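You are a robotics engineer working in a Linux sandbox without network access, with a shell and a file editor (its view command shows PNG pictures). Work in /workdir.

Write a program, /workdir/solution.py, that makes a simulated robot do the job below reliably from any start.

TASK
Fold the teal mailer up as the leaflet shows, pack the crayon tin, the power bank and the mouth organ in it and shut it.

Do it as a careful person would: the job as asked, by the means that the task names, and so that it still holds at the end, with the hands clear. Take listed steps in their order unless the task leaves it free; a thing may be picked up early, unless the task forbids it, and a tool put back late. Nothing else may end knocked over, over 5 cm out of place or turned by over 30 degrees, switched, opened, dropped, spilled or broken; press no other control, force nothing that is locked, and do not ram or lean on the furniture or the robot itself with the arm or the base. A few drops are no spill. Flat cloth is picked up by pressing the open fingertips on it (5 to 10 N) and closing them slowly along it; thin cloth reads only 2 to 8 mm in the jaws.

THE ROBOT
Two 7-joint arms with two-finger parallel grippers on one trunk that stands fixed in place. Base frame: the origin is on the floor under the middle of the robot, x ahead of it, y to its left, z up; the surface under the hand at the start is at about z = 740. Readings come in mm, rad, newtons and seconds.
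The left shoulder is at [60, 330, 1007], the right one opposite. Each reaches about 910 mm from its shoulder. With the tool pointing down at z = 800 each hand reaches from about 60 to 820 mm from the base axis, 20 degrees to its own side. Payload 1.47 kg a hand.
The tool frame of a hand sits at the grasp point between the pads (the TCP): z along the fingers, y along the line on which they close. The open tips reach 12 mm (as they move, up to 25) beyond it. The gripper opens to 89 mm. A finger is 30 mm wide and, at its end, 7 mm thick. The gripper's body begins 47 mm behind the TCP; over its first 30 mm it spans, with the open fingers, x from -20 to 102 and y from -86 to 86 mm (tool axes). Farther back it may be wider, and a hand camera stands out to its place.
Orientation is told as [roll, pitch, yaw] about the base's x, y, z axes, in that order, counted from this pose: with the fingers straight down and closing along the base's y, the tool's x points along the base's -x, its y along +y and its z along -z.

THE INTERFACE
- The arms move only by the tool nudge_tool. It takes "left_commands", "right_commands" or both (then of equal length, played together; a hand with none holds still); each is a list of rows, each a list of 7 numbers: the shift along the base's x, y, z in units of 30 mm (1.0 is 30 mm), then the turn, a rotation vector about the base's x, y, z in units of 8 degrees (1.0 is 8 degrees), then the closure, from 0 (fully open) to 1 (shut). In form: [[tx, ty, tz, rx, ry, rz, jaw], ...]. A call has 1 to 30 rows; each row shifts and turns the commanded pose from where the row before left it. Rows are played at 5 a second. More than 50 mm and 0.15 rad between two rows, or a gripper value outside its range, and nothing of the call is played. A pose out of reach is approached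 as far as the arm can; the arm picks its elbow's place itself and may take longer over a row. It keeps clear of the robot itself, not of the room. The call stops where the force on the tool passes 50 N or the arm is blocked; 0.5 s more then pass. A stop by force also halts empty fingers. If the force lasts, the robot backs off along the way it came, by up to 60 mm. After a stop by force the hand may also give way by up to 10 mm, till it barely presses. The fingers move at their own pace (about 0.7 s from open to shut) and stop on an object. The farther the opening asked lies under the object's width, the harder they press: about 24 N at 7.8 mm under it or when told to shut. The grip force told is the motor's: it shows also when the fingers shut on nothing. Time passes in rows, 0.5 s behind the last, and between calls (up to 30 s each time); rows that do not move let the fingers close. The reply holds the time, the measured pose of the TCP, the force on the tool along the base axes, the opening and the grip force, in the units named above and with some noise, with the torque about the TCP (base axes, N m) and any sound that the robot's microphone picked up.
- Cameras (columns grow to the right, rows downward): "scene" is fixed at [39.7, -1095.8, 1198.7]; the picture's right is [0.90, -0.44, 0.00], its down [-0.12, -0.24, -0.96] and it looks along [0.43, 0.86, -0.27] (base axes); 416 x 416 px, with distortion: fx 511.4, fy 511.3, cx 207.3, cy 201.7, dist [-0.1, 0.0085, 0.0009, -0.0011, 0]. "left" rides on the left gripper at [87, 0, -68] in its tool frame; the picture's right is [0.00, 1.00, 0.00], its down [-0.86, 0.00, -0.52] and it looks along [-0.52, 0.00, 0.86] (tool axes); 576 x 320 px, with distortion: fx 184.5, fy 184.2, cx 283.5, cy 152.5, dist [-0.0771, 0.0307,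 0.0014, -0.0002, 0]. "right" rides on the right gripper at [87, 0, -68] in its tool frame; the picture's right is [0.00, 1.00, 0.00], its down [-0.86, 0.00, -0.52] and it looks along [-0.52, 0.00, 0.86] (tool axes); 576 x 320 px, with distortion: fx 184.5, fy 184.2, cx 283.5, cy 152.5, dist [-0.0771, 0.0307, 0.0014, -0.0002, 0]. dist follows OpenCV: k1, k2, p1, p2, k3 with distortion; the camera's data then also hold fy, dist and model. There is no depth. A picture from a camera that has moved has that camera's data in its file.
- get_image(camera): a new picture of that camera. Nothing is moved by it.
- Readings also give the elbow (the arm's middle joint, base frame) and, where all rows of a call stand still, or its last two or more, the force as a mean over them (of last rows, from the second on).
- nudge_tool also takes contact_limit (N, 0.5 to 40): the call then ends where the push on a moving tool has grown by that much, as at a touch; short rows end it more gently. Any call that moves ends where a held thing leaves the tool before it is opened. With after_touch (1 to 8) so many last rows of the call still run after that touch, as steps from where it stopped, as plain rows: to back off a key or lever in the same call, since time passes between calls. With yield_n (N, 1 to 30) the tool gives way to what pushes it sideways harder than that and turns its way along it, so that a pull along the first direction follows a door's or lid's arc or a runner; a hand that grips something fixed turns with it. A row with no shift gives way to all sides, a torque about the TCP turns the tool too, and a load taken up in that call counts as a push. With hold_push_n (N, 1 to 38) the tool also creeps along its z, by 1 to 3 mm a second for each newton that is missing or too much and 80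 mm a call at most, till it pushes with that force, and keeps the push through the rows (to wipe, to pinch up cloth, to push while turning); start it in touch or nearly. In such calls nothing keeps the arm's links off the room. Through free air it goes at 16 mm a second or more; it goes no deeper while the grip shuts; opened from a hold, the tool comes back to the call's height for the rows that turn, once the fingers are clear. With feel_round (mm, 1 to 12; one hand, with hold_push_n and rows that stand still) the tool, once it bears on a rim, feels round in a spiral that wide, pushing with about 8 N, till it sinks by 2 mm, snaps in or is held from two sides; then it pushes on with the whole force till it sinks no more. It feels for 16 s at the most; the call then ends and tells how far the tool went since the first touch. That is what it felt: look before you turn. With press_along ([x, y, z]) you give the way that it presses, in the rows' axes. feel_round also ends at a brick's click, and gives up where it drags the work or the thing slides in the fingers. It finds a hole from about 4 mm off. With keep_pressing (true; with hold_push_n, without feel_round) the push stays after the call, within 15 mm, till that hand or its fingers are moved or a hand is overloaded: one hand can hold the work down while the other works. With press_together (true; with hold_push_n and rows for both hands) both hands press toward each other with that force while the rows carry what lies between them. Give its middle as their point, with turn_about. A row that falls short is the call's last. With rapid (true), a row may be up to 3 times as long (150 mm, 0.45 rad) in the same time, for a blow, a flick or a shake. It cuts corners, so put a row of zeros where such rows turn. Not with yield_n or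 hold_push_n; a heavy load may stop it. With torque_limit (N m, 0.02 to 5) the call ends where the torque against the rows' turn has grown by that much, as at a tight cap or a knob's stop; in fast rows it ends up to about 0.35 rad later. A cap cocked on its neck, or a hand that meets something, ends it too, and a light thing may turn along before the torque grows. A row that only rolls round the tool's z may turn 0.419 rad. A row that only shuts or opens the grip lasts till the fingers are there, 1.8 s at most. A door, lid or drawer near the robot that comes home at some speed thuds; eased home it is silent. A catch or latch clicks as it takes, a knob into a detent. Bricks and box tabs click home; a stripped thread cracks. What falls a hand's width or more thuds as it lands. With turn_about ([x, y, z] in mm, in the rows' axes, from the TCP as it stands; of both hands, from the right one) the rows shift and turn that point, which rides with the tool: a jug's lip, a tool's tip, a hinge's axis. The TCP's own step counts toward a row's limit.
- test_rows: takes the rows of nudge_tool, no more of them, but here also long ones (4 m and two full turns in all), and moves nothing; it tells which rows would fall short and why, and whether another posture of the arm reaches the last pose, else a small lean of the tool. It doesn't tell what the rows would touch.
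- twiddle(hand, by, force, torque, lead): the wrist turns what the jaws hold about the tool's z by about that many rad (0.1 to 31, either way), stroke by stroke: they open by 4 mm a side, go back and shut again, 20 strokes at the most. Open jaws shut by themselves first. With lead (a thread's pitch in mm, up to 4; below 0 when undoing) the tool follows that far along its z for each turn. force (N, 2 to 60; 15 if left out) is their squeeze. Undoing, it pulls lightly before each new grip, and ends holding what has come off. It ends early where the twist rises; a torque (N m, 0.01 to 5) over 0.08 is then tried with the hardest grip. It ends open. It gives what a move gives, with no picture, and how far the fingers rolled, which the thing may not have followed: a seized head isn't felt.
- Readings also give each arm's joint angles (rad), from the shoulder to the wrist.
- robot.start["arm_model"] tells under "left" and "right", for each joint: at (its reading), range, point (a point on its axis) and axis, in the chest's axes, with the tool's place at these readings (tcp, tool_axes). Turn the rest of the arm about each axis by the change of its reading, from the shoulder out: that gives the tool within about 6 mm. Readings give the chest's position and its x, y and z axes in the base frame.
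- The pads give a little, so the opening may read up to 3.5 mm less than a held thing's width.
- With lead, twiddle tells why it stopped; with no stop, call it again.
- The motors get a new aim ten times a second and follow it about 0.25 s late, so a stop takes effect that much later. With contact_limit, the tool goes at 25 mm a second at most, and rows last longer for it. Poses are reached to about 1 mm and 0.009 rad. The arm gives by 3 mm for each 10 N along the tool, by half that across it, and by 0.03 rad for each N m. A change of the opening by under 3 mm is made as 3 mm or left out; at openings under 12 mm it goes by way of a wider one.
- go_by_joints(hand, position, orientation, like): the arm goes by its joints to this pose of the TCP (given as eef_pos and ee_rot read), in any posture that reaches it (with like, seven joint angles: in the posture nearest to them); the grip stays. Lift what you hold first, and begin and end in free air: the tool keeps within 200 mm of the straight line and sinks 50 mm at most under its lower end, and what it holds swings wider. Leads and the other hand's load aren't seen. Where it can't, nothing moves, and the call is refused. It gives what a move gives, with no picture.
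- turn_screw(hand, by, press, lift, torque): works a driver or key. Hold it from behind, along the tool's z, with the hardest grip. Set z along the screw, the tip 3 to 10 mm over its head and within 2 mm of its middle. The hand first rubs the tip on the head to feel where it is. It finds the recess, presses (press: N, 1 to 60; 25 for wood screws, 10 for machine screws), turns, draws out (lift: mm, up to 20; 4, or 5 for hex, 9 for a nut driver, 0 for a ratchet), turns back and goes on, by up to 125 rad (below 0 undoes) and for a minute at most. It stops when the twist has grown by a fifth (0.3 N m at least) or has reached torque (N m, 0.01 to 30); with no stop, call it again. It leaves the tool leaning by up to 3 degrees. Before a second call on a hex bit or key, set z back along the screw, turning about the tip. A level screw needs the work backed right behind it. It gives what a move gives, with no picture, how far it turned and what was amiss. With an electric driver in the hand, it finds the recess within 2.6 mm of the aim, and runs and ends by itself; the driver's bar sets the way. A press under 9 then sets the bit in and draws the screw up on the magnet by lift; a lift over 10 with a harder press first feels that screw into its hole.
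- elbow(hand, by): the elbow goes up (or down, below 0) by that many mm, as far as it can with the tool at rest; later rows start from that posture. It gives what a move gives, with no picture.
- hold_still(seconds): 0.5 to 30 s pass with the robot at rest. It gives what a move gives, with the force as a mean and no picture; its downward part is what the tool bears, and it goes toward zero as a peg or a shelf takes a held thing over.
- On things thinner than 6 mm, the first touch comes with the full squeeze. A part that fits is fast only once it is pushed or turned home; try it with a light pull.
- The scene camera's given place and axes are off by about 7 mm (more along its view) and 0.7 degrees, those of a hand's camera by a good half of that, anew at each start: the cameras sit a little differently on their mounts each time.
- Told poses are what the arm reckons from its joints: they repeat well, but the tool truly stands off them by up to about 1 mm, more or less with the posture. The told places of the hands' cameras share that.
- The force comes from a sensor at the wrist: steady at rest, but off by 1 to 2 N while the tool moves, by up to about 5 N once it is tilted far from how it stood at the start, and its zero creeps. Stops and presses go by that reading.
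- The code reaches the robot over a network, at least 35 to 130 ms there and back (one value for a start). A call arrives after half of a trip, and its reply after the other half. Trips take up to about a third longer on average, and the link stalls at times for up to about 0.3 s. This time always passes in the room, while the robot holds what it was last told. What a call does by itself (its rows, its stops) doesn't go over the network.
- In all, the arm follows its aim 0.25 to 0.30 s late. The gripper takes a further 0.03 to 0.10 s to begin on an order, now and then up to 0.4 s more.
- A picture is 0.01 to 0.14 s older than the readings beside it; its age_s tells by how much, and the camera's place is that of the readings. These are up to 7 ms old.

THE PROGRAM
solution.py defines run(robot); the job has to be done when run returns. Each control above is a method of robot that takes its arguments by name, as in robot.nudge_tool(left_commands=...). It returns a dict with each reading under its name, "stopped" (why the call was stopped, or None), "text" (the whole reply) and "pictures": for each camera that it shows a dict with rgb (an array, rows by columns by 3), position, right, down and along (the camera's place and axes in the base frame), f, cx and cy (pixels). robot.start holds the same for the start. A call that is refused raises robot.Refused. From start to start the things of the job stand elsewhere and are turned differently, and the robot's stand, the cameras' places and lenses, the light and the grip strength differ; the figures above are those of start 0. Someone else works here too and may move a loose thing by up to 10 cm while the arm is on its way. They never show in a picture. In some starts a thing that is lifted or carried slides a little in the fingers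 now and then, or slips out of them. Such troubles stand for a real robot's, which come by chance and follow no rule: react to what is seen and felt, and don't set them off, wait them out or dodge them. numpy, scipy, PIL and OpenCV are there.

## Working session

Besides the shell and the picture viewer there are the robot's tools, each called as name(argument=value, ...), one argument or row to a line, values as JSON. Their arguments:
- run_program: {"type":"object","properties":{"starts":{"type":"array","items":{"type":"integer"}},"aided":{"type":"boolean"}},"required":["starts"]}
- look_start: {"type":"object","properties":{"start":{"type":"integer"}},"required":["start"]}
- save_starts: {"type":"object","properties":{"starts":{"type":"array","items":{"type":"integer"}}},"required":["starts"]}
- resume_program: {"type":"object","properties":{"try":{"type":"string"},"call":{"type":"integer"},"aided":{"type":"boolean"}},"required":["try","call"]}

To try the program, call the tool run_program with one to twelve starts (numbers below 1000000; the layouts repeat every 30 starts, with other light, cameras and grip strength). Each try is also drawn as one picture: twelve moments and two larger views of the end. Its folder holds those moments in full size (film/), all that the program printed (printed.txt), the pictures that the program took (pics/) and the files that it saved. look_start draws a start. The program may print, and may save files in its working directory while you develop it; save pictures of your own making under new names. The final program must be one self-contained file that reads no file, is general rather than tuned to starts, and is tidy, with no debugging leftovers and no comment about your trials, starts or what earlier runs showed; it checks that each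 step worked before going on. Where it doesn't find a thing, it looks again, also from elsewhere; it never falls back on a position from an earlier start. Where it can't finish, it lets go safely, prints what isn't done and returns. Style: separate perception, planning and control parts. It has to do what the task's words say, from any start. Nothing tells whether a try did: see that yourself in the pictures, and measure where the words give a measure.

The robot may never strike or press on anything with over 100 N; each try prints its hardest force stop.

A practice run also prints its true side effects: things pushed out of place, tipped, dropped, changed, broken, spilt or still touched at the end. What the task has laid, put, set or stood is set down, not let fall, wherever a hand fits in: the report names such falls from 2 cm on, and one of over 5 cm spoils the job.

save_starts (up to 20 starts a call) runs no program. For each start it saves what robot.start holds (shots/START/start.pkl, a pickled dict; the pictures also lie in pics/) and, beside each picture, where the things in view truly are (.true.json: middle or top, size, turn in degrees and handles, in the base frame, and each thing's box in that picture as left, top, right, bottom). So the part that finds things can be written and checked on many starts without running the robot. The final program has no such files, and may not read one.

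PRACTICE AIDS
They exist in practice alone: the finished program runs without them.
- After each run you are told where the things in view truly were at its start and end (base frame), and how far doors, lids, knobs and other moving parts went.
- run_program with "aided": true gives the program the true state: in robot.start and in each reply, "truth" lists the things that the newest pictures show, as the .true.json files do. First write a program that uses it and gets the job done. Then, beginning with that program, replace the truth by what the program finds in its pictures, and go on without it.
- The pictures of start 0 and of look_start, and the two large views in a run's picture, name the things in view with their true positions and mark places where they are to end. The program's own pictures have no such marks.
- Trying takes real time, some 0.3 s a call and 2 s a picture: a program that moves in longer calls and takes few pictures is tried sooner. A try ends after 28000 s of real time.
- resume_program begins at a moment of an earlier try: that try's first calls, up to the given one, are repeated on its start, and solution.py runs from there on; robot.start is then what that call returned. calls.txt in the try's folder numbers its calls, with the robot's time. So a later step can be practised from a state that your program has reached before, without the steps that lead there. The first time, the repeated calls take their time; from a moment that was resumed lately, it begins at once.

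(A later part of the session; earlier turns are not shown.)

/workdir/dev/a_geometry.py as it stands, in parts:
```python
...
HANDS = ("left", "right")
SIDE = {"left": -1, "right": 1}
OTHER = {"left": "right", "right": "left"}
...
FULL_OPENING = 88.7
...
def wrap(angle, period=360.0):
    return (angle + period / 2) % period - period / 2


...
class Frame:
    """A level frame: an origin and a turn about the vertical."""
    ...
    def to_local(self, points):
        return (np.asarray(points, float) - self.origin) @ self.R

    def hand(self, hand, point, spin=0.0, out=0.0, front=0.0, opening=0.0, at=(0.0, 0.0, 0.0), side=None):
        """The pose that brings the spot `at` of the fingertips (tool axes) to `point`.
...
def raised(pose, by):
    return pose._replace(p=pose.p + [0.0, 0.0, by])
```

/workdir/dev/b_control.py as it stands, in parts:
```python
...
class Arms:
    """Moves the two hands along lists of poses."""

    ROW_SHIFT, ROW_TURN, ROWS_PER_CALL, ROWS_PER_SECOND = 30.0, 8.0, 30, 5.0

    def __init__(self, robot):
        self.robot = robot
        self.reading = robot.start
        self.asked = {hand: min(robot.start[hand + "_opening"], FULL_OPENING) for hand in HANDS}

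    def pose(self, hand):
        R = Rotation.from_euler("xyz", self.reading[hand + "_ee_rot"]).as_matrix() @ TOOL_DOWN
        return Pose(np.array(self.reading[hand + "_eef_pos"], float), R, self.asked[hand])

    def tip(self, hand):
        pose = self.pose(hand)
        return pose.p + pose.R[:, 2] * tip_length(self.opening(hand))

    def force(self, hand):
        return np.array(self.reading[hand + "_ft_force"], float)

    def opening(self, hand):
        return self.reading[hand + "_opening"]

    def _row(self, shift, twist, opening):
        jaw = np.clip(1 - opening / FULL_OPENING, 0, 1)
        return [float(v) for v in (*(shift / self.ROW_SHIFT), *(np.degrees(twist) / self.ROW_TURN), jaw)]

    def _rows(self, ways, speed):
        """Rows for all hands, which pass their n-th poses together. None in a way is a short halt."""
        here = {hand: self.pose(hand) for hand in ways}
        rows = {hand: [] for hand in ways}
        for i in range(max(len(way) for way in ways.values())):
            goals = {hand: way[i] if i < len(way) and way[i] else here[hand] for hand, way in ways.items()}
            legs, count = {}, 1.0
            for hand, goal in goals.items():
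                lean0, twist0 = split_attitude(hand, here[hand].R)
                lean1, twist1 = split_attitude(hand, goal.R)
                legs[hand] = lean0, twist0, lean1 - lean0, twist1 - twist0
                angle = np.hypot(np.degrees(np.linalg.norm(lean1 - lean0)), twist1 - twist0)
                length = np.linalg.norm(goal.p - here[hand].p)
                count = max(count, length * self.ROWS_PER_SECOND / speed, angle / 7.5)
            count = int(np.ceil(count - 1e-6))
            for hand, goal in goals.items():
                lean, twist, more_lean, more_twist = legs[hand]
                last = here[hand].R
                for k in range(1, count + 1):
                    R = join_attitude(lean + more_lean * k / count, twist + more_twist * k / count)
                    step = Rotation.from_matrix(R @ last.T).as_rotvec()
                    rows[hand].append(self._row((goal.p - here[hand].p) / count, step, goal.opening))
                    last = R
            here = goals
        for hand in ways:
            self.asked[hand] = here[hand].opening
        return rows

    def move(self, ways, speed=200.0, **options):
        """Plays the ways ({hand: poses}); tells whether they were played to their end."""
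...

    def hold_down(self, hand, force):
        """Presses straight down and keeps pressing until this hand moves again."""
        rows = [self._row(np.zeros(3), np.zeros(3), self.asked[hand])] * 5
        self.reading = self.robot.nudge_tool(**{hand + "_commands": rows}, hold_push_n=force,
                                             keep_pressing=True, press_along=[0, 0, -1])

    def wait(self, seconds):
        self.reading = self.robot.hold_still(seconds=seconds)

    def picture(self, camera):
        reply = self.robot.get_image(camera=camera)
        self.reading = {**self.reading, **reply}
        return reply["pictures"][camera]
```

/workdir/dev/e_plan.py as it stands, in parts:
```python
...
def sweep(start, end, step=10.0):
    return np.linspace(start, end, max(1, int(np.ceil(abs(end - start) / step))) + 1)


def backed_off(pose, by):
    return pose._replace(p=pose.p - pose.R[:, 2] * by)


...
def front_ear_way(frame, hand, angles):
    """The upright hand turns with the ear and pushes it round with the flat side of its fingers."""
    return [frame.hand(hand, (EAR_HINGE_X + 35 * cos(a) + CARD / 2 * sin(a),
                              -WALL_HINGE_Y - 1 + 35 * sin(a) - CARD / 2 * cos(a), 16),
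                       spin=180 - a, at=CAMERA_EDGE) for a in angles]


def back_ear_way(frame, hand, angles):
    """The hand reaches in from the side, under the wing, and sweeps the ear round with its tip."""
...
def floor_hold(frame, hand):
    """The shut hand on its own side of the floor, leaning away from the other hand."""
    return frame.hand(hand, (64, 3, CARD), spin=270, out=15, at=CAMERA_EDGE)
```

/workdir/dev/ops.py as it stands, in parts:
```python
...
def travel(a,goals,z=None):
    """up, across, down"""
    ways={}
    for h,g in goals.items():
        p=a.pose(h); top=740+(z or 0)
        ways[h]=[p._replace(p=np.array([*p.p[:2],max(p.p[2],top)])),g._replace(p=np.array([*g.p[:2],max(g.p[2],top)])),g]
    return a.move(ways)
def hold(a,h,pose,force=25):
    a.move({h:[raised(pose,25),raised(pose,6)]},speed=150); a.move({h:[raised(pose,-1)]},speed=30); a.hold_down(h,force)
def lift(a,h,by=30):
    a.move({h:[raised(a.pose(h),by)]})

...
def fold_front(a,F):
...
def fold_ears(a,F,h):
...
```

```bash
cd /workdir; cat dev/ops.py dev/x2.py dev/kin.py; cat /tmp/k2.py
```

```text
def arc(a0,a1,step=12):
    return np.linspace(a0,a1,max(2,int(np.ceil(abs(a1-a0)/step))+1))
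HOME=lambda h: Frame(430,0,740,-90).hand(h,(230,0,270),spin=30)
def travel(a,goals,z=None):
    """up, across, down"""
    ways={}
    for h,g in goals.items():
        p=a.pose(h); top=740+(z or 0)
        ways[h]=[p._replace(p=np.array([*p.p[:2],max(p.p[2],top)])),g._replace(p=np.array([*g.p[:2],max(g.p[2],top)])),g]
    return a.move(ways)
def hold(a,h,pose,force=25):
    a.move({h:[raised(pose,25),raised(pose,6)]},speed=150); a.move({h:[raised(pose,-1)]},speed=30); a.hold_down(h,force)
def lift(a,h,by=30):
    a.move({h:[raised(a.pose(h),by)]})

def turn_stroke(a,F,hand,spot,by):
    c=F.to_base(TURN_PIVOT); q=F.to_base([*spot,0])-c
    def tipat(h,p,z): return Frame(p[0],p[1],740,-90).hand(h,(0,0,z),spin=30)
    pin=OTHER[hand]
    travel(a,{pin:tipat(pin,c,30),hand:tipat(hand,c+q,30)},100)
    a.move({pin:[tipat(pin,c,8),tipat(pin,c,0.5)],hand:[tipat(hand,c+q,8),tipat(hand,c+q,0.3)]},speed=40); st(a,'pin',F)
    a.move({pin:[None],hand:[tipat(hand,c+turn('z',t)@q,0.3) for t in arc(0,by,3)[1:]]},speed=55); st(a,'turned',F)
    a.move({h:[raised(a.pose(h),40)] for h in HANDS})

def pull(a,F,G):
    Y=52+FINGER_HALF_WIDTH
    travel(a,{h:F.hand(h,(200,Y+10,30),spin=180) for h in HANDS},100)
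    a.move({h:[F.hand(h,(200,Y+10,8),spin=180),F.hand(h,(200,Y+10,0.3),spin=180)] for h in HANDS},speed=40); st(a,'down',F)
    a.move({h:[G.hand(h,(200,Y,0.3),spin=180),None] for h in HANDS},speed=40); st(a,'pulled',G,j=True)
    a.move({h:[G.hand(h,(200,Y+5,0.5),spin=180),G.hand(h,(200,Y+5,60),spin=180)] for h in HANDS}); st(a,'up',G,())

def fold_back(a,F,edge):
    seesaw=lambda z:F.hand('left',(50,edge-22,z),at=FAR_EDGE,spin=0)
    tilt=16; L=WALL_HINGE_Y+WALL-edge
    grip=wing_grip(F,'right',(edge+L*cos(tilt),L*sin(tilt)),tilt,60)
    out=backed_off(grip,75)
    a.move({'left':[raised(seesaw(12),40),seesaw(12)],'right':[raised(out,60),out]}); st(a,'ready',F,j=True)
    a.move({'left':[seesaw(-9.5),None]},speed=15); st(a,'seesaw',F)
    a.move({'left':[None],'right':[grip]},speed=100); st(a,'under',F,j=True)
    a.move({'left':[None],'right':[grip._replace(opening=0)]}); st(a,'gripped',F)
    holder=lambda z:F.hand('left',(55,-32,z),spin=10,front=20,at=CAMERA_EDGE)
    a.move({'left':[seesaw(40),holder(45),holder(22)]},speed=150); st(a,'over',F)
    a.move({'left':[holder(2)],'right':back_wall_way(F,[34],[30])},speed=20); st(a,'flat',F)
    a.hold_down('left',28); st(a,'held',F,j=True)
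    slope=lambda b:np.interp(b,[34,60,85,110],[30,52,68,74])
    for b0,b1 in((34,60),(60,90),(90,135),(135,141),(141,146)):
        bs=sweep(b0,b1,6)[1:]; a.move({'right':back_wall_way(F,bs,slope(bs))+[None]},speed=40); st(a,'back%d'%b1,F,j=b1==146)
    snap(a,'scene'); a.wait(20); st(a,'wait',F)
    bs=sweep(146,88,6); way=back_wall_way(F,bs,np.interp(bs,[88,146],[52,74]))
    a.move({'right':way+[None]},speed=60); st(a,'rest',F)
    a.set_opening('right',30); st(a,'open',F)
    a.move({'right':[backed_off(a.pose('right'),80)]}); st(a,'released',F)
    lift(a,'left')

def fold_front(a,F):
    base=F.hand('left',(58,20,3))
    way=front_wall_way(F,[-12]); start=way[0]._replace(p=way[0].p+F.R@[0,-22,0])
    a.move({'left':[raised(base,40)],'right':[F.hand('right',(230,0,150),spin=120),F.hand('right',(120,-120,100),spin=20,front=10),raised(start,50)]})
    hold(a,'left',base,30); st(a,'held',F,j=True)
    a.move({'right':[start,None]+way},speed=100); st(a,'under',F,j=True)
    for a0,a1 in((-12,30),(30,90),(90,135),(135,148)):
        a.move({'right':front_wall_way(F,sweep(a0,a1))+[None]},speed=50); st(a,'front%d'%a1,F)
    snap(a,'scene'); a.wait(20); st(a,'wait',F)
    way=front_wall_way(F,sweep(148,68)); a.move({'right':way+[raised(way[-1],60)]},speed=80); st(a,'released',F)
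    lift(a,'left',90)

def fold_ears(a,F,h):
    o=OTHER[h]; base=floor_hold(F,o); way=front_ear_way(F,h,[-35])
    travel(a,{o:raised(base,80),h:raised(way[0],80)},130)
    hold(a,o,base,25); st(a,'held',F,j=True)
    a.move({h:way+[None]}); st(a,'down',F,j=True)
    for a0,a1 in((-35,45),(45,90),(90,140),(140,165)):
        a.move({h:front_ear_way(F,h,sweep(a0,a1,7)[1:])+[None]},speed=60); st(a,'fear%d'%a1,F,(h,))
    snap(a,'scene'); a.wait(10); st(a,'wait',F,(h,))
    way=front_ear_way(F,h,sweep(165,75,7)); a.move({h:way+[raised(way[-1],70)]},speed=100); st(a,'released',F,(h,))
    way=back_ear_way(F,h,[-40]); out=way[0]._replace(p=way[0].p+F.R@[SIDE[h]*60,0,0])
    a.move({h:[F.hand(h,(200,-10,90),spin=150,out=20),raised(out,20),out,None]+way}); st(a,'behind',F,(h,),j=True)
    for a0,a1 in((-40,45),(45,90),(90,140),(140,165)):
        a.move({h:back_ear_way(F,h,sweep(a0,a1,12)[1:])+[None]},speed=50); st(a,'bear%d'%a1,F,(h,))
    snap(a,'scene'); a.wait(10); st(a,'wait',F,(h,))
    way=back_ear_way(F,h,sweep(165,75,12)); a.move({h:way+[backed_off(way[-1],80)]},speed=100); st(a,'released',F,(h,))
    lift(a,o,90)
def look(a):
    snap(a,'scene');F=true_frame(a); log(F.origin,F.yaw,angs(a)); return F
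def run(robot):
    a=Arms(robot); F=true_frame(a); edge=281
    a.move({h:[a.pose(h)._replace(opening=0)] for h in HANDS})
    pull(a,F,Frame(edge+87,F.origin[1],740,-90))
    F=look(a); fold_back(a,F,edge-F.origin[0])
    F=look(a); fold_front(a,F)
    F=look(a); fold_ears(a,F,'right')
    F=look(a)
import pickle,numpy as np
from scipy.spatial.transform import Rotation as Rot
exec(''.join(open('/workdir/dev/'+f).read() for f in('a_geometry.py','b_control.py','c_model.py','e_plan.py')))
S=pickle.load(open('/workdir/shots/14/start.pkl','rb'))
CH=np.array([0,0,1007.])
def rod(a,t):
    K=np.array([[0,-a[2],a[1]],[a[2],0,-a[0]],[-a[1],a[0],0]]); return np.eye(3)+np.sin(t)*K+(1-np.cos(t))*K@K
class Arm:
    def __init__(s,h):
        m=S['arm_model'][h]; s.h=h; s.at=np.array(m['at']); s.P=np.array(m['point'])+CH; s.A=np.array(m['axis']); s.A/=np.linalg.norm(s.A,axis=1)[:,None]
        s.t=np.array(m['tcp'])+CH; s.T=np.array(m['tool_axes']).T; s.rng=np.array(m['range']); s.q=s.at.copy()
    def fk(s,q):
        R=np.eye(3); o=np.zeros(3); P=[];A=[]
        for i in range(7):
            p=R@s.P[i]+o; a=R@s.A[i]; P.append(p);A.append(a)
            D=rod(a,q[i]-s.at[i]); R=D@R; o=D@(o-p)+p
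        return R@s.t+o,R@s.T,np.array(P),np.array(A)
    def step(s,pose,it=6):
        q=s.q
        for k in range(it):
            p,R,P,A=s.fk(q)
            J=np.vstack([np.cross(A,p-P).T/300,A.T]); e=np.r_[(pose.p-p)/300,Rot.from_matrix(pose.R@R.T).as_rotvec()]
            Ji=J.T@np.linalg.inv(J@J.T+1e-4*np.eye(6))
            g=np.zeros(7); g[:3]=np.cross(A[:3],P[3]-P[:3])[:,2]/300
            dq=Ji@e+(np.eye(7)-Ji@J)@g*(0.3 if k<it-2 else 0)
            dq*=min(1,0.3/max(abs(dq).max(),1e-9)); q=q+dq
        s.q=q; p,R,P,A=s.fk(q); s.wrist=P[4]; s.elbow=P[3]; return np.linalg.norm(p-pose.p)
    def follow(s,way,show=True,tags=None):
        for n,g in enumerate(way):
            if g is None: continue
            p,R,_,_=s.fk(s.q); l0,t0=split_attitude(s.h,R); l1,t1=split_attitude(s.h,g.R)
            N=int(max(np.linalg.norm(g.p-p)/25,np.linalg.norm(l1-l0)/0.08,abs(t1-t0)/6))+1
            Q=[]
            for k in range(1,N+1):
                e=s.step(Pose(p+(g.p-p)*k/N,join_attitude(l0+(l1-l0)*k/N,t0+(t1-t0)*k/N),0)); Q.append(s.q)
            Q=np.degrees(Q); lim=np.degrees(s.rng); m=min((Q-lim[:,0]).min(),(lim[:,1]-Q).min())
            if show: print(s.h[0],(tags[n] if tags else n),np.round(Q[-1]).astype(int).tolist(),'margin %.0f minJ6 %.0f err %.0f'%(m,Q[:,5].min(),e),'wrist',np.round(s.wrist).astype(int).tolist())
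def home(h,spin=120): 
    a=Arm(h); a.follow([Frame(470,0,740,-90).hand(h,(230,0,270),spin=spin)],show=False); return a
# ---- collision model
def sd_box(P,c,h):
    d=np.abs(P-c)-h; return np.linalg.norm(np.maximum(d,0),axis=1)+np.minimum(d.max(1),0)
def sd_seg(P,a,b,r):
    a=np.array(a,float);b=np.array(b,float); t=np.clip((P-a)@(b-a)/((b-a)@(b-a)),0,1); return np.linalg.norm(P-a-t[:,None]*(b-a),axis=1)-r
def sd_cyl(P,r,z0,z1):
    d=np.stack([np.hypot(P[:,0],P[:,1])-r,np.abs(P[:,2]-(z0+z1)/2)-abs(z1-z0)/2],1); return np.linalg.norm(np.maximum(d,0),axis=1)+np.minimum(d.max(1),0)
def hand_sd(pose,P):
    L=(P-pose.p)@pose.R; e=tip_length(pose.opening); w=pose.opening/2
    d=e-L[:,2]; y=np.abs(L[:,1]); t=np.interp(d,[0,12,60,75],[5,14,40,44])
    f=np.stack([np.abs(L[:,0])-15.7,w-y,(y-w-t)*0.85,-d,L[:,2]*-1-50],1)
    fin=np.linalg.norm(np.maximum(f,0),axis=1)+np.minimum(f.max(1),0)
    return {'finger':fin,'housing':np.minimum(sd_box(L,[0,0,-70],np.array([23,50,23])),sd_cyl(L,37,-150,-80)),
      'block':sd_box(L,[-44,0,-98],np.array([11,20,20])),'cam':np.minimum(sd_seg(L,[94,-2,-80],[94,2,-80],17),sd_seg(L,[94,0,-80],[37,0,-135],7)),'wrist':sd_cyl(L,46,-260,-150)}
def panel_pts():
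    out={}
    for n,p in PANELS.items():
        o=np.array(p.outline,float); pts=[]
        for a,b in zip(o,np.roll(o,-1,0)):
            k=int(np.linalg.norm(b-a)/2.5)+1; pts+=list(a+(b-a)*np.arange(k)[:,None]/k)
        g=np.stack(np.meshgrid(np.arange(o[:,0].min(),o[:,0].max(),4),np.arange(o[:,1].min(),o[:,1].max(),4)),-1).reshape(-1,2)
        pts+=[q for q in g if cv2.pointPolygonTest(o.astype(np.float32),(float(q[0]),float(q[1])),False)>0]
        pts=np.array(pts); out[n]=np.c_[pts,np.full(len(pts),1.5)]
    return out
PP=panel_pts()
_g=np.stack(np.meshgrid(np.arange(-25,115,5.),np.arange(-95,96,5.),np.arange(-260,26,5.),indexing='ij'),-1).reshape(-1,3); _g=np.r_[_g,_g[_g[:,0]<10]-[35,0,0]]
_cache={}
def hand_pts(pose):
    k=round(pose.opening)
    if k not in _cache:
        d=np.min(list(hand_sd(Pose(np.zeros(3),np.eye(3),k),_g).values()),0); _cache[k]=_g[(d<0.5)&(d>-5)]
    return _cache[k]@pose.R.T+pose.p
def clear(F,folds,poses,lim=6,edge=None,skip=()):
    M=panel_motions(folds); o=[]
    for h,pose in poses.items():
        for n,(R,t) in M.items():
            for part,d in hand_sd(pose,F.to_base(PP[n]@R.T+t)).items():
                if d.min()-1.5<lim and (h[0]+':'+part+'/'+n) not in skip and n not in skip: o.append('%s:%s/%s %.0f'%(h[0],part,n,d.min()-1.5))
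        P=hand_pts(pose); m=(P[:,0]>(edge or 0))|(P[:,0]<150)
        if m.any() and P[m,2].min()-740<lim: o.append('%s/table %.0f'%(h[0],P[m,2].min()-740))
    if len(poses)==2:
        d=min(v.min() for v in hand_sd(poses['left'],hand_pts(poses['right'])).values())
        if d<30: o.append('HANDS %.0f'%d)
    return '; '.join(o)
exec(open('/workdir/dev/kin.py').read())
for edge in(281,435):
    F=Frame(edge+87,0,740,-90); print('EDGE',edge)
    hold=F.hand('left',(50,-32,3),spin=10,front=20,at=CAMERA_EDGE)
    home('left',30).follow([hold,F.hand('left',(50,15,3),spin=0),floor_hold(F,'left')],tags=['holdback','holdfront','floor'])
    backs=[30,60,80,110,146]; sl=[30,55,72,78,78]; way=back_wall_way(F,backs,sl)
    a=home('right',180); a.follow([wing_grip(F,'right',(-87+208*cos(17),208*sin(17)),17,60)]+way)
    if edge==281:
        print(clear(F,{},{'right':wing_grip(F,'right',(-87+208*cos(17),208*sin(17)),17,60)},edge=edge))
        for b,s,p in zip(backs,sl,way): print(b,clear(F,{'back':b,'lid':s-b,'right wing':6,'right back ear':-27*(b>140)},{'left':hold,'right':p},edge=edge))
    print('front'); an=[-8,30,90,146]; way=front_wall_way(F,an); home('right',30).follow(way)
    f={'back':87,'lid':-33}
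    if edge==281:
        for b,p in zip(an,way): print(b,clear(F,{**f,'front':max(b,0)},{'left':F.hand('left',(50,15,3)),'right':p},edge=edge))
    f['front']=87
    print('fear'); an=[-15,45,90,125,160]; way=front_ear_way(F,'right',an); home('right',180).follow(way)
    if edge==281:
        for b,p in zip(an,way): print(b,clear(F,{**f,'right front ear':b,'left front ear':90,'left back ear':90},{'left':floor_hold(F,'left'),'right':p},edge=edge,skip=['floor']))
    print('bear'); way=back_ear_way(F,'right',an); home('right',180).follow(way)
    if edge==281:
        for b,p in zip(an,way): print(b,clear(F,{**f,'right front ear':90,'right back ear':b},{'left':floor_hold(F,'left'),'right':p},edge=edge,skip=['floor']))
```

```bash
cd /workdir; cat runs/020_start14/log.txt | cut -c1-260; echo; cat runs/020_start14/calls.txt | cut -c1-90 | tail -75; cat dev/x3.py; cat runs/021_start14/log.txt
```

```text
9s down l[-199.4,76.8,0.2] F[-0.0,-0.2,0.0] o0 r[200.2,76.9,0.0] F[-0.1,0.1,-0.2] o0 M[0,0,1] y0 t0 
14s pulled l[-199.3,67.1,0.3] F[0.1,0.2,0.0] o0 J[47,11,-27,144,12,26,11] r[198.9,67.7,0.5] F[0.3,-0.0,-0.1] o0 J[49,11,-28,144,12,26,10] M[6,-1,2] y0 t0 
15s up M[6,-1,2] y0 t0 
[367.  -5. 740.] -90.0 
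21s ready l[-50.0,-122.8,10.4] F[0.2,-0.2,-0.2] o0 J[80,-1,-23,156,-1,25,-122] r[168.0,154.0,77.7] F[1.1,-0.4,-1.4] o60 J[11,44,-28,116,88,105,-85] M[0,0,2] y0 t0 
23s seesaw l[-49.1,-123.5,-8.4] F[0.1,0.2,3.1] o0 r[168.1,153.7,77.5] F[1.4,-0.7,-1.4] o60 M[0,-5,30] y0 t19 fW=-4
25s under l[-49.1,-123.6,-8.4] F[0.1,0.1,3.0] o0 J[80,4,-21,156,3,21,-125] r[95.5,155.3,69.7] F[1.5,-0.7,-1.2] o60 J[17,43,-22,118,95,98,-85] M[0,-5,30] y0 t19 fW=-4
26s gripped l[-49.1,-123.7,-7.9] F[-0.2,-0.4,3.8] o0 r[91.7,156.1,69.0] F[1.2,-1.1,-0.8] o3 M[0,-4,26] y0 t15 bW=-1 fW=-7 Lid=2 RLidWg=5
28s over l[-57.5,-16.3,26.2] F[0.1,0.1,0.2] o0 r[91.6,156.3,68.8] F[1.1,-0.7,-1.4] o3 M[0,-3,24] y0 t14 LfE=2 Lid=1 RLidWg=4
29s flat l[-57.3,-17.0,11.0] F[-0.3,-0.4,8.5] o0 r[93.2,149.1,59.9] F[3.0,1.4,-1.4] o3 M[-1,-5,8] y-1 t6 bW=14 fW=6 LfE=1 LoW=1 Lid=10 RLidWg=6
31s held l[-57.6,-16.2,7.9] F[-7.6,-1.7,28.8] o0 J[65,7,-21,151,-55,14,-72] r[91.1,147.4,58.9] F[0.5,-2.9,-0.9] o3 J[17,43,-22,121,97,98,-101] M[-1,-3,3] y0 t1 bW=28 fW=2 LfE=1 LoW=1 Lid=1 RLidWg=6
34s back60 l[-55.6,-16.0,8.4] F[-5.0,-1.5,28.2] o0 r[93.3,117.2,93.6] F[1.6,-0.1,-7.0] o3 M[1,-4,4] y-1 t1 bW=52 fW=1 LfE=1 LoW=1 Lid=-1 RLidWg=5
37s back90 l[-55.1,-16.7,7.7] F[-3.9,-2.1,26.8] o0 r[95.0,75.8,109.3] F[6.9,3.5,-4.4] o3 M[2,-5,2] y-2 t1 bW=79 fW=1 LfE=1 LoW=1 Lid=-9 RLidWg=5
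39s back135 l[-55.3,-16.7,7.4] F[-3.0,-2.3,26.5] o0 r[94.1,20.5,95.3] F[16.0,-3.4,10.6] o3 M[2,-5,1] y-2 t0 bW=129 fW=1 LfE=1 Lid=-55 RLidWg=4
40s back141 l[-56.3,-15.9,7.4] F[-4.7,-1.7,27.4] o0 r[91.7,16.6,86.6] F[17.9,-6.9,16.0] o3 M[0,-3,1] y0 t0 bW=140 fW=1 LbE=-9 LfE=1 Lid=-66 RbE=-9 RLidWg=5
42s back146 l[-56.6,-15.6,7.4] F[-5.9,-0.2,27.7] o0 J[65,7,-21,151,-57,13,-71] r[90.6,13.8,81.0] F[17.0,-8.2,18.9] o3 J[20,32,-25,147,95,101,-159] M[-1,-2,1] y1 t0 bW=146 fW=1 LbE=-24 LfE=1 Lid=-72 RbE=-24 RLidWg=6
62s wait l[-57.0,-14.9,7.5] F[-6.1,0.6,27.3] o0 r[89.7,14.1,79.5] F[14.1,-6.0,14.7] o3 M[-1,-1,1] y1 t0 bW=147 fW=1 LbE=-28 LfE=1 Lid=-73 RbE=-28 RLidWg=7
65s rest l[-56.9,-14.8,7.5] F[-5.9,0.8,27.3] o0 r[87.1,87.9,102.0] F[3.8,-0.4,12.3] o3 M[-2,0,1] y2 t0 bW=88 fW=1 LbE=-13 LfE=1 Lid=-36 RbE=-13 RLidWg=7
67s open l[-56.9,-14.8,7.5] F[-5.9,0.6,27.4] o0 r[86.8,88.0,102.1] F[1.7,-0.5,-1.1] o30 M[-1,0,1] y2 t0 bW=83 fW=1 LbE=-13 LfE=1 Lid=-36 RbE=-13 RLidWg=1
68s released l[-56.8,-14.8,7.5] F[-6.1,0.6,27.4] o0 r[167.2,79.8,99.2] F[1.7,-0.7,-1.0] o30 M[-1,0,1] y2 t0 bW=81 fW=1 LbE=-13 LfE=1 RbE=-13 RLidWg=1
[366.  -3. 740.] -88.0 bW=81 fW=1 LbE=-13 LfE=1 RbE=-13 RLidWg=1
80s held l[-58.0,20.8,2.4] F[-8.8,-8.3,30.9] o0 J[52,14,-12,138,7,28,-143] r[62.5,-141.9,31.3] F[1.1,0.8,0.4] o0 J[19,-21,56,169,-51,19,-60] M[1,0,1] y0 t0 bW=81 fW=1 LbE=-13 LfE=1 Lid=-36
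82s under l[-56.7,22.6,2.5] F[-6.8,-5.9,29.3] o0 J[52,14,-11,138,7,28,-143] r[62.3,-121.3,-19.7] F[1.6,-2.7,0.3] o0 J[-36,-20,103,161,-81,11,-31] M[2,3,1] y1 t0 bW=80 fW=2 LbE=-13 LfE=1 Lid=-36
84s front30 l[-54.4,24.6,2.4] F[-4.8,-2.8,30.5] o0 r[62.7,-115.4,16.8] F[2.3,-4.1,0.3] o0 M[4,8,1] y3 t0 bW=80 fW=25 LbE=-13 LfE=1 Lid=-36
87s front90 l[-54.0,25.0,2.4] F[-4.0,-2.1,29.6] o0 r[61.2,-73.0,51.1] F[-0.8,-3.3,-0.4] o0 M[5,9,1] y4 t0 bW=80 fW=77 LbE=-13 LfE=1 Lid=-36
89s front135 l[-53.9,25.0,2.4] F[-4.1,-2.0,29.5] o0 r[61.1,-35.7,39.9] F[-1.3,-2.3,2.7] o0 M[5,9,1] y4 t0 bW=80 fW=122 LbE=-13 LfE=1 Lid=-36
90s front148 l[-53.9,25.0,2.4] F[-3.9,-1.8,29.3] o0 r[61.4,-28.0,30.9] F[-0.5,-3.7,6.5] o0 M[5,9,1] y4 t0 bW=80 fW=137 LbE=-13 LfE=-4 RbE=-13 RfE=-4
111s wait l[-53.6,25.3,2.4] F[-3.8,-1.5,29.1] o0 r[61.5,-27.6,30.6] F[-0.4,-2.8,6.1] o0 M[5,9,1] y4 t0 bW=80 fW=137 LbE=-13 LfE=-5 RbE=-13 RfE=-5
114s released l[-53.6,25.3,2.4] F[-4.0,-1.6,29.1] o0 r[62.7,-93.0,100.4] F[0.5,0.4,0.3] o0 M[5,9,1] y4 t0 bW=80 fW=82 LbE=-13 LfE=-1 Lid=-36 RbE=-13 RfE=-1
[374.  -7. 740.] -84.0 bW=80 fW=82 LbE=-13 LfE=-1 Lid=-36 RfE=-1
128s held l[-48.4,3.4,6.3] F[-6.1,-6.1,25.2] o0 J[44,10,-1,146,39,16,102] r[109.0,-94.3,96.3] F[-0.1,-0.6,-0.1] o0 J[-1,-29,44,156,26,49,50] M[1,1,1] y0 t0 bW=80 fW=82 LbE=-13 LfE=-1 Lid=-36 RfE=-1
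130s down l[-48.4,3.5,6.3] F[-6.2,-6.0,25.4] o0 J[44,10,-1,146,39,16,102] r[108.6,-91.3,15.8] F[-0.1,-0.2,0.1] o0 J[-9,-10,54,161,19,27,57] M[1,1,1] y0 t0 bW=80 fW=82 LbE=-13 LfE=-1 RfE=-1
133s fear45 r[127.1,-44.7,15.8] F[0.6,-1.1,-0.3] o0 M[1,1,1] y0 t0 bW=80 fW=90 LbE=-13 LfE=-1 RbE=-13 RfE=43
135s fear90 r[106.9,-22.5,16.5] F[1.2,-0.4,0.3] o0 M[1,1,1] y0 t0 bW=80 fW=89 LbE=-13 LfE=-1 RbE=-13 RfE=90
138s fear140 r[75.0,-21.8,16.0] F[1.0,0.1,0.2] o0 M[1,1,1] y0 t0 bW=80 fW=82 LbE=-13 LfE=-1 RbE=-13 RfE=140
139s fear165 r[59.5,-31.7,16.1] F[-0.0,0.7,0.4] o0 M[1,1,1] y0 t0 bW=80 fW=74 LbE=-13 LfE=-1 RbE=-13 RfE=163
150s wait r[59.6,-31.8,16.1] F[0.3,0.8,0.4] o0 M[1,1,1] y0 t0 bW=80 fW=74 LbE=-13 LfE=-1 RbE=-13 RfE=163
154s released r[115.8,-28.2,85.3] F[-0.2,-0.2,0.0] o0 M[1,1,1] y0 t0 bW=80 fW=74 LbE=-13 LfE=-1 RbE=-13 RfE=97
159s behind r[121.6,97.5,24.3] F[-0.5,-0.7,-1.1] o0 J[-16,28,20,128,65,52,-57] M[-7,-9,1] y-7 t0 bW=81 fW=74 LbE=-13 LfE=-1 Lid=-37 RbE=-27 RLidWg=1 STOP stopped in row 18 (left hand): the force on the tool passed its limit 
161s bear45 r[127.3,45.6,19.7] F[0.6,-0.6,-1.1] o0 M[-11,-17,1] y-13 t0 bW=81 fW=74 LbE=-13 LfE=-1 RbE=-18 RLidWg=1
163s bear90 r[93.9,25.1,20.0] F[0.6,-0.5,-1.1] o0 M[-38,-24,1] y-17 t0 bW=79 fW=74 LbE=-13 LfE=-1 Lid=-38 RbE=-12
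165s bear140 r[70.1,20.5,19.9] F[1.0,-0.5,-0.7] o0 M[-64,-22,2] y-20 t0 bW=77 fW=74 LbE=-13 Lid=-38 RbE=-14 RfE=97 RLidWg=1
166s bear165 r[55.8,30.5,20.1] F[0.8,-0.5,-1.0] o0 M[-77,-18,2] y-19 t0 bW=76 fW=74 LbE=-13 Lid=-38 RbE=-15 RfE=97
177s wait r[55.9,30.3,20.1] F[0.8,-0.8,-0.5] o0 M[-77,-18,1] y-19 t0 bW=76 fW=74 LbE=-13 Lid=-38 RbE=-15 RfE=97
180s released r[172.1,27.6,66.0] F[1.0,-1.0,-0.7] o0 M[-80,-21,1] y-22 t0 bW=74 fW=74 LbE=-13 LfE=-1 Lid=-38 RbE=-20 RfE=97
[345.  70. 740.] -106.0 bW=74 fW=74 LbE=-13 Lid=-38 RbE=-20 RfE=97

1 1.4 s nudge_tool
2 8.0 s nudge_tool
3 9.4 s nudge_tool
4 14.0 s nudge_tool
5 15.2 s nudge_tool
6 15.3 s get_image
7 21.1 s nudge_tool
8 23.3 s nudge_tool
9 24.9 s nudge_tool
10 25.8 s nudge_tool
11 27.8 s nudge_tool
12 29.4 s nudge_tool
13 31.0 s nudge_tool
14 33.8 s nudge_tool
15 36.6 s nudge_tool
16 39.2 s nudge_tool
17 40.4 s nudge_tool
18 41.6 s nudge_tool
19 41.6 s get_image
20 62.2 s hold_still
21 65.2 s nudge_tool
22 66.6 s nudge_tool
23 67.8 s nudge_tool
24 68.6 s nudge_tool
25 68.7 s get_image
26 75.3 s nudge_tool
27 76.1 s nudge_tool
28 77.1 s nudge_tool
29 78.3 s nudge_tool
30 79.9 s nudge_tool
31 81.7 s nudge_tool
32 83.7 s nudge_tool
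33 86.9 s nudge_tool
34 88.9 s nudge_tool
35 90.3 s nudge_tool
36 90.3 s get_image
37 110.9 s hold_still
38 114.3 s nudge_tool
39 115.6 s nudge_tool
40 115.7 s get_image
41 122.3 s nudge_tool
42 124.7 s nudge_tool
43 125.9 s nudge_tool
44 126.9 s nudge_tool
45 128.5 s nudge_tool
46 129.9 s nudge_tool
47 133.1 s nudge_tool
48 135.3 s nudge_tool
49 137.7 s nudge_tool
50 139.3 s nudge_tool
51 139.4 s get_image
52 149.9 s hold_still
53 154.2 s nudge_tool
54 158.7 s nudge_tool
55 161.3 s nudge_tool
56 163.1 s nudge_tool
57 164.9 s nudge_tool
58 166.3 s nudge_tool
59 166.4 s get_image
60 176.9 s hold_still
61 180.2 s nudge_tool
62 181.3 s nudge_tool
63 181.4 s get_image
def run(robot):
    a=Arms(robot); F=true_frame(a)
    a.move({h:[a.pose(h)._replace(opening=0)] for h in HANDS})
    h='left'; P=F.hand(h,(58,20,3),spin=30)
    def call(rows,force=30):
        a.reading=robot.nudge_tool(left_commands=[a._row(np.array(r,float),np.zeros(3),0) for r in rows],hold_push_n=force,keep_pressing=True,press_along=[0,0,-1]); st(a,'call',F,(h,))
    Z=[0,0,0]
    a.move({h:[raised(P,25),raised(P,6)]},speed=150); a.move({h:[raised(P,-1)]},speed=30); st(a,'touch',F,(h,))
    call([Z]*5); call([Z]*2)
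    for i in range(3):
        f=a.force(h); call([[f[0]/1.5,f[1]/1.5,0],Z,Z])
    a.wait(5); st(a,'w',F,(h,))
    lift(a,h); st(a,'up',F,(h,))
    P=floor_hold(F,h)
    a.move({h:[raised(P,25),raised(P,6)]},speed=150); a.move({h:[raised(P,-1)]},speed=30); st(a,'touch',F,(h,))
    call([Z]*3,12)
    for i in range(3):
        f=a.force(h); call([[f[0]/1.5,f[1]/1.5,0],Z,Z])
    lift(a,h); st(a,'up',F,(h,))
5s touch l[-57.9,20.0,3.1] F[0.8,0.1,1.4] o0 M[0,0,1] y0 t0 
6s call l[-57.8,21.8,2.3] F[-2.4,-10.9,29.4] o0 M[1,1,1] y0 t0 
7s call l[-57.8,21.8,2.3] F[-2.7,-11.9,31.5] o0 M[1,1,1] y0 t0 
9s call l[-57.8,21.9,2.5] F[0.3,1.8,27.1] o0 M[1,1,1] y0 t0 
10s call l[-57.9,21.9,2.4] F[-1.2,-1.8,30.8] o0 M[1,1,1] y0 t0 
11s call l[-57.8,21.9,2.4] F[-0.1,0.6,29.5] o0 M[1,1,1] y0 t0 
17s w l[-57.8,21.9,2.4] F[-0.1,0.4,29.5] o0 M[1,1,1] y0 t0 
17s up l[-61.4,11.8,13.4] F[0.1,0.0,-0.1] o0 M[0,0,2] y0 t0 
26s touch l[-48.6,3.3,6.8] F[0.2,-0.7,3.1] o0 M[0,0,1] y0 t0 
28s call l[-48.5,3.7,6.3] F[-0.7,-4.2,13.0] o0 M[0,1,1] y0 t0 
29s call l[-48.7,3.8,6.3] F[-0.8,-9.3,31.5] o0 M[0,1,1] y0 t0 
30s call l[-48.6,3.7,6.3] F[0.8,0.9,29.2] o0 M[0,1,1] y0 t0 
31s call l[-48.5,3.7,6.3] F[-0.4,0.2,29.7] o0 M[0,1,1] y0 t0 
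32s up l[-49.3,-5.8,18.4] F[0.3,-0.3,-0.4] o0 M[-1,-1,1] y0 t0 
```

View /workdir/start0/pics/000_scene.png

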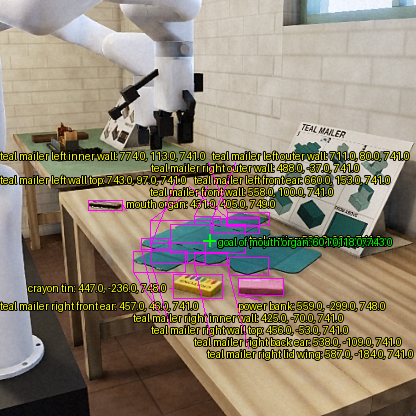

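```bash
cd /workdir; ls runs/020_start14 runs/020_start14/film runs/020_start14/pics; cat dev/vis.py; cat show_true.py summ.py
```

```text
runs/020_start14:
calls.txt
film
film.png
log.txt
pics
printed.txt
solution.py

runs/020_start14/film:
00_0s.png
01_14s.png
02_28s.png
03_39s.png
04_68s.png
05_75s.png
06_90s.png
07_116s.png
08_138s.png
09_150s.png
10_177s.png
11_181s.png

runs/020_start14/pics:
000_left.json
000_left.png
000_right.json
000_right.png
000_scene.json
000_scene.png
008_scene.json
008_scene.png
025_scene.json
025_scene.png
033_scene.json
033_scene.png
047_scene.json
047_scene.png
052_scene.json
052_scene.png
066_scene.json
066_scene.png
076_scene.json
076_scene.png
081_scene.json
081_scene.png
import numpy as np, cv2, pickle
def project(p,P):
    d=np.asarray(P,float)-p['position']
    z=d@p['along']; zz=np.where(z>1e-3,z,np.nan)
    x=d@p['right']/zz; y=d@p['down']/zz
    k1,k2,p1,p2,k3=p['dist']; r2=x*x+y*y
    g=1+k1*r2+k2*r2*r2+k3*r2**3
    u=x*g+2*p1*x*y+p2*(r2+2*x*x); v=y*g+p1*(r2+2*y*y)+2*p2*x*y
    return np.stack([p['f']*u+p['cx'],p['fy']*v+p['cy']],-1)
def ortho(p,c,yaw,xr,yr,z,s=2):
    xs=np.arange(xr[0],xr[1],1/s); ys=np.arange(yr[1],yr[0],-1/s)
    X,Y=np.meshgrid(xs,ys); a=np.radians(yaw)
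    P=np.stack([c[0]+X*np.cos(a)-Y*np.sin(a),c[1]+X*np.sin(a)+Y*np.cos(a),X*0+z],-1)
    uv=np.nan_to_num(project(p,P),nan=-9).astype(np.float32)
    return cv2.remap(p['rgb'],uv[...,0],uv[...,1],cv2.INTER_CUBIC)
def grid(im,xr,yr,s,st=20):
    im=im.copy()
    for x in range(int(np.ceil(xr[0]/st))*st,xr[1],st):
        u=int((x-xr[0])*s); cv2.line(im,(u,0),(u,8),(255,255,0),1); cv2.putText(im,str(x),(u-12,20),0,0.35,(255,255,255),1)
        for y in range(int(np.ceil(yr[0]/st))*st,yr[1],st):
            v=int((yr[1]-y)*s); im[v-1:v+1,u-1:u+1]=(255,0,0)
    for y in range(int(np.ceil(yr[0]/st))*st,yr[1],st):
        v=int((yr[1]-y)*s); cv2.putText(im,str(y),(2,v+4),0,0.35,(255,255,255),1)
    return im
import json,sys,glob
s=sys.argv[1]
seen={}
for f in sorted(glob.glob(f'shots/{s}/pics/*.true.json')):
    for t in json.load(open(f))['things']:
        t.pop('box',None)
        seen[t['name']]=t
for k,t in seen.items(): print(t)
import json,sys,glob,pickle
import numpy as np
for s in range(30):
    seen={}
    for f in sorted(glob.glob(f'shots/{s}/pics/*.true.json')):
        for t in json.load(open(f))['things']:
            seen[t['name']]=t
    d=pickle.load(open(f'shots/{s}/start.pkl','rb'))
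    o=[]
    for k,t in seen.items():
        if 'size' in t: o.append(f"{k[:12]}:{[int(x) for x in t.get('centre',t.get('top'))]} {[int(x) for x in t['size']]} {int(t['yaw'])}")
    print(s,len(seen),' | '.join(o))
```

```bash
cd /workdir; python3 - <<'E'
s=open('dev/b_control.py').read()
s=s.replace('''        self.asked = {hand: min(robot.start[hand + "_opening"], FULL_OPENING) for hand in HANDS}
''','''        self.asked = {hand: min(robot.start[hand + "_opening"], FULL_OPENING) for hand in HANDS}
        self.slack = {hand: np.zeros(3) for hand in HANDS}
''')
s=s.replace('''        here = {hand: self.pose(hand) for hand in ways}
        rows =''','''        here = {hand: self.pose(hand)._replace(p=self.pose(hand).p + self.slack[hand]) for hand in ways}
        rows =''')
s=s.replace('''        for hand in ways:
            self.asked[hand] = here[hand].opening
''','''        for hand, way in ways.items():
            self.asked[hand] = here[hand].opening
            if any(way):
                self.slack[hand] = np.zeros(3)
''')
a=s.index('    def hold_down'); b=s.index('    def wait')
s=s[:a]+'''    def hold_down(self, hand, force):
        """Presses straight down, with no push to the side, and keeps pressing until this hand moves again."""
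        still = self._row(np.zeros(3), np.zeros(3), self.asked[hand])
        shift = np.zeros(3)
        for attempt in range(4):
            rows = [self._row(shift, np.zeros(3), self.asked[hand])] + [still] * (2 if attempt else 4)
            self.reading = self.robot.nudge_tool(**{hand + "_commands": rows}, hold_push_n=force,
                                                 keep_pressing=True, press_along=[0, 0, -1])
            self.slack[hand] = self.slack[hand] + shift
            shift = self.force(hand) * [1, 1, 0] / self.SIDE_STIFFNESS
            if np.linalg.norm(self.force(hand)[:2]) < 2.0:
                break
        self.slack[hand][2] = -self.force(hand)[2] / self.PRESS_STIFFNESS

'''+s[b:]
s=s.replace('''30.0, 8.0, 30, 5.0
''','''30.0, 8.0, 30, 5.0
    SIDE_STIFFNESS, PRESS_STIFFNESS = 1.8, 1.7
''')
open('dev/b_control.py','w').write(s)
E
cat > dev/dbg.py <<'E'

import pickle,sys
LOG=open('log.txt','w')
def log(*a): print(*a,file=LOG,flush=True)
SHORT={'left':'L','right':'R','front':'f','back':'b','wall':'W','ear':'E','outer':'o','inner':'i','top':'t','lid':'Lid','wing':'Wg','tuck':'Tk','flap':''}
DBG={'F':None,'last':{},'calls':0,'known':{}}
def truth(a):
    for t in a.reading.get('truth',[]): DBG['known'][t['name'].replace('teal mailer ','')]=t
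    return DBG['known']
def angs(a,all=False):
    now={''.join(SHORT.get(w,w) for w in k.split()).replace('LidWg','Wg'):t['now'] for k,t in sorted(truth(a).items()) if 'now' in t}
    ch={k:v for k,v in now.items() if abs(v-(0 if all else DBG['last'].get(k,0)))>1.5}
    DBG['last'].update(ch)
    return ' '.join('%s=%.0f'%kv for kv in ch.items())
def true_frame(a):
    t=truth(a)['teal mailer']; DBG['F']=Frame(t['centre'][0],t['centre'][1],740,t['yaw']); return DBG['F']
def I(v): return ','.join('%.0f'%(x+1e-9) for x in v).replace('-0,','0,')
def st(a,tag,hs=HANDS,j=False):
    F=DBG['F'] or Frame(0,0,740,0)
    o=['#%d %.0fs'%(DBG['calls'],a.reading['clock']),tag]
    for h in hs:
        o.append(f"{h[0]}({I(F.to_local(a.tip(h)))})")
        f=F.R.T@a.force(h)
        if np.linalg.norm(f)>1.8: o.append(f"F({I(f)})")
        if a.opening(h)>1: o.append('o%.0f'%a.opening(h))
        J=np.degrees(a.reading[h+'_joint angles'])
        if j or J[5]<5 or abs(J[6])>170: o.append('J'+I(J))
    m=truth(a).get('teal mailer')
    if m:
        s='M(%s)y%.0f t%.0f'%(I(F.to_local(m['centre'])),wrap(m['yaw']-F.yaw),m['tilt'])
        if s!=DBG.get('M'): o.append(s)
        DBG['M']=s
    o.append(angs(a))
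    if a.reading['stopped']: o.append('STOP '+a.reading['stopped'][:70])
    for line in a.reading.get('text','').split('\n'):
        if 'heard' in line or 'sound' in line or 'click' in line: o.append('SOUND '+line[:90])
    log(*o)
def _wrap(name):
    f=getattr(Arms,name)
    def g(self,*args,**kw):
        r=f(self,*args,**kw); fr=sys._getframe(1)
        hs=list(args[0]) if name=='move' else [args[0]] if name=='hold_down' else []
        st(self,'%s:%s'%(fr.f_code.co_name[:10],name[:4] if name!='move' else fr.f_lineno),hs); return r
    setattr(Arms,name,g)
for _n in('move','hold_down','wait'): _wrap(_n)
class Counted:
    def __init__(s,r,n=0): s.r=r; s.start=r.start; s.Refused=r.Refused; DBG['calls']=n
    def __getattr__(s,k):
        f=getattr(s.r,k)
        def g(**kw): DBG['calls']+=1; return f(**kw)
        return g
def snap(a,cam,name=None):
    p=a.picture(cam)
    if name: pickle.dump((p,a.reading.get('truth')),open(name+'.pkl','wb'))
    return p
def look(a):
    snap(a,'scene');F=true_frame(a); log('#%d LOOK'%DBG['calls'],I(F.origin),F.yaw,angs(a,True)); return F
E
python3 - <<'E'
import re
s=open('/workdir/dev/ops.py').read()
s=re.sub(r";\s*st\(a,[^\n]*","",s)
a=s.index('def fold_ears')
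s=s[:a]+'''def fold_ears(a,F,h):
    o=OTHER[h]; base=floor_hold(F,o); way=front_ear_way(F,h,[-35])
    travel(a,{o:raised(base,80),h:raised(way[0],80)},130)
    hold(a,o,base,25)
    a.move({h:way+[None]})
    a.move({h:front_ear_way(F,h,sweep(-35,153,7)[1:])+[None]},speed=60)
    a.wait(10)
    way=front_ear_way(F,h,sweep(153,70,7)); a.move({h:way+[raised(way[-1],70)]},speed=100)
    way=back_ear_way(F,h,[-60]); out=way[0]._replace(p=way[0].p+F.R@[SIDE[h]*70,10,0])
    a.move({h:[F.hand(h,(200,-10,90),spin=150,out=20),raised(out,20),out,None]}); 
    a.move({h:[way[0]._replace(p=way[0].p+F.R@[SIDE[h]*0,10,0])]+way},speed=80)
    for a0,a1 in((-60,45),(45,90),(90,125),(125,155)):
        a.move({h:back_ear_way(F,h,sweep(a0,a1,12)[1:])+[None]},speed=50)
    snap(a,'scene'); a.wait(10)
    way=back_ear_way(F,h,sweep(155,70,12)); a.move({h:way+[backed_off(way[-1],80)]},speed=100)
    lift(a,o,90)
'''
open('/workdir/dev/ops.py','w').write(s)
E
cat > dev/x4.py <<'E'
def run(robot):
    a=Arms(Counted(robot,25)); F=look(a)
    fold_front(a,F)
    F=look(a); fold_ears(a,F,'right')
    F=look(a); fold_ears(a,F,'left')
    F=look(a)
E
./mk dev/ops.py dev/x4.py
```

```text
(no output)
```

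resume_program(
  try="020_start14",
  call=25,
  aided=true,
)

```text
start 14: the program ran to its end; ended at 242 s after 60 calls; force stops 0; side effects: none; picture: runs/022_start14/film.png
truly, at the start (base frame, mm): teal mailer middle [439.0, 1.0, 741.0], turned -110.0 degrees; crayon tin middle [649.0, -248.0, 748.0], turned -6.0 degrees; teal mailer inside top [443.0, 0.0, 743.0], turned -110.0 degrees; power bank middle [496.0, -311.0, 748.0], turned 132.0 degrees; mouth organ middle [455.0, 364.0, 749.0], turned 91.0 degrees; teal mailer left outer wall middle [483.0, 119.0, 741.0], turned to -0.0 degrees (shut 90.0, open 0.0); teal mailer left front ear middle [397.0, 139.0, 741.0], turned to -0.0 degrees (shut 90.0, open 0.0); teal mailer left wall top middle [495.0, 153.0, 741.0], turned to 0.0 degrees (shut 90.0, open 0.0); teal mailer left inner wall middle [507.0, 186.0, 741.0], turned to 0.0 degrees (shut 90.0, open 0.0); teal mailer left back ear middle [561.0, 79.0, 741.0], turned to 0.0 degrees (shut 90.0, open 0.0); teal mailer front wall middle [356.0, 32.0, 741.0], turned to 0.0 degrees (shut 90.0, open 0.0); teal mailer back wall middle [523.0, -30.0, 741.0], turned to -0.0 degrees (shut 90.0, open 0.0); teal mailer left lid wing middle [641.0, 39.0, 741.0], turned to 0.0 degrees (shut 90.0, open 0.0); teal mailer right wall top middle [383.0, -151.0, 741.0], turned to 0.0 degrees (shut 90.0, open 0.0); teal mailer right inner wall middle [371.0, -184.0, 741.0], turned to 0.0 degrees (shut 90.0, open 0.0); teal mailer right back ear middle [481.0, -137.0, 741.0], turned to 0.0 degrees (shut 90.0, open 0.0)
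truly, at the end (base frame, mm): teal mailer middle [369.0, -3.0, 741.0], turned -86.0 degrees; crayon tin middle [649.0, -248.0, 748.0], turned -6.0 degrees; teal mailer inside top [373.0, -2.0, 743.0], turned -86.0 degrees; power bank middle [496.0, -311.0, 748.0], turned 132.0 degrees; mouth organ middle [455.0, 364.0, 749.0], turned 91.0 degrees; teal mailer left inner wall middle [356.0, 194.0, 742.0], turned to 0.0 degrees (shut 90.0, open 0.0); teal mailer left wall top middle [358.0, 159.0, 742.0], turned to -0.0 degrees (shut 90.0, open 0.0); teal mailer right back ear middle [415.0, -93.0, 778.0], turned to 83.7 degrees (shut 90.0, open 0.0); teal mailer right front ear middle [338.0, -95.0, 776.0], turned to 89.6 degrees (shut 90.0, open 0.0); teal mailer left outer wall middle [361.0, 123.0, 742.0], turned to 0.0 degrees (shut 90.0, open 0.0); teal mailer left back ear middle [403.0, 91.0, 778.0], turned to 87.0 degrees (shut 90.0, open 0.0); teal mailer back wall middle [433.0, 1.0, 773.0], turned to 75.1 degrees (shut 90.0, open 0.0); teal mailer front wall middle [307.0, -7.0, 773.0], turned to 80.9 degrees (shut 90.0, open 0.0); teal mailer left lid wing middle [483.0, 111.0, 832.0], turned to -1.5 degrees (shut 90.0, open 0.0); teal mailer right lid wing middle [495.0, -101.0, 833.0], turned to 1.1 degrees (shut 90.0, open 0.0); teal mailer left front ear middle [326.0, 85.0, 776.0], turned to 90.1 degrees (shut 90.0, open 0.0)
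truly, parts that move: teal mailer left outer wall turns from 90 (shut) to 0 (open) degrees: -0 at the start, -0 to 1.4 on the way, 0 at the end; teal mailer left front ear turns from 90 (shut) to 0 (open) degrees: -0 at the start, -20.9 to 151.4 on the way, 90.1 at the end; teal mailer left wall top turns from 90 (shut) to 0 (open) degrees: 0 at the start, 0 to 0 on the way, -0 at the end; teal mailer left inner wall turns from 90 (shut) to 0 (open) degrees: 0 at the start, 0 to 0 on the way, 0 at the end; teal mailer left back ear turns from 90 (shut) to 0 (open) degrees: 0 at the start, -27.9 to 146.8 on the way, 87 at the end; teal mailer front wall turns from 90 (shut) to 0 (open) degrees: 0 at the start, -6.6 to 143.9 on the way, 80.9 at the end; teal mailer back wall turns from 90 (shut) to 0 (open) degrees: -0 at the start, -1.2 to 147.1 on the way, 75.1 at the end; teal mailer left lid wing turns from 90 (shut) to 0 (open) degrees: 0 at the start, -2.3 to 0 on the way, -1.5 at the end
```

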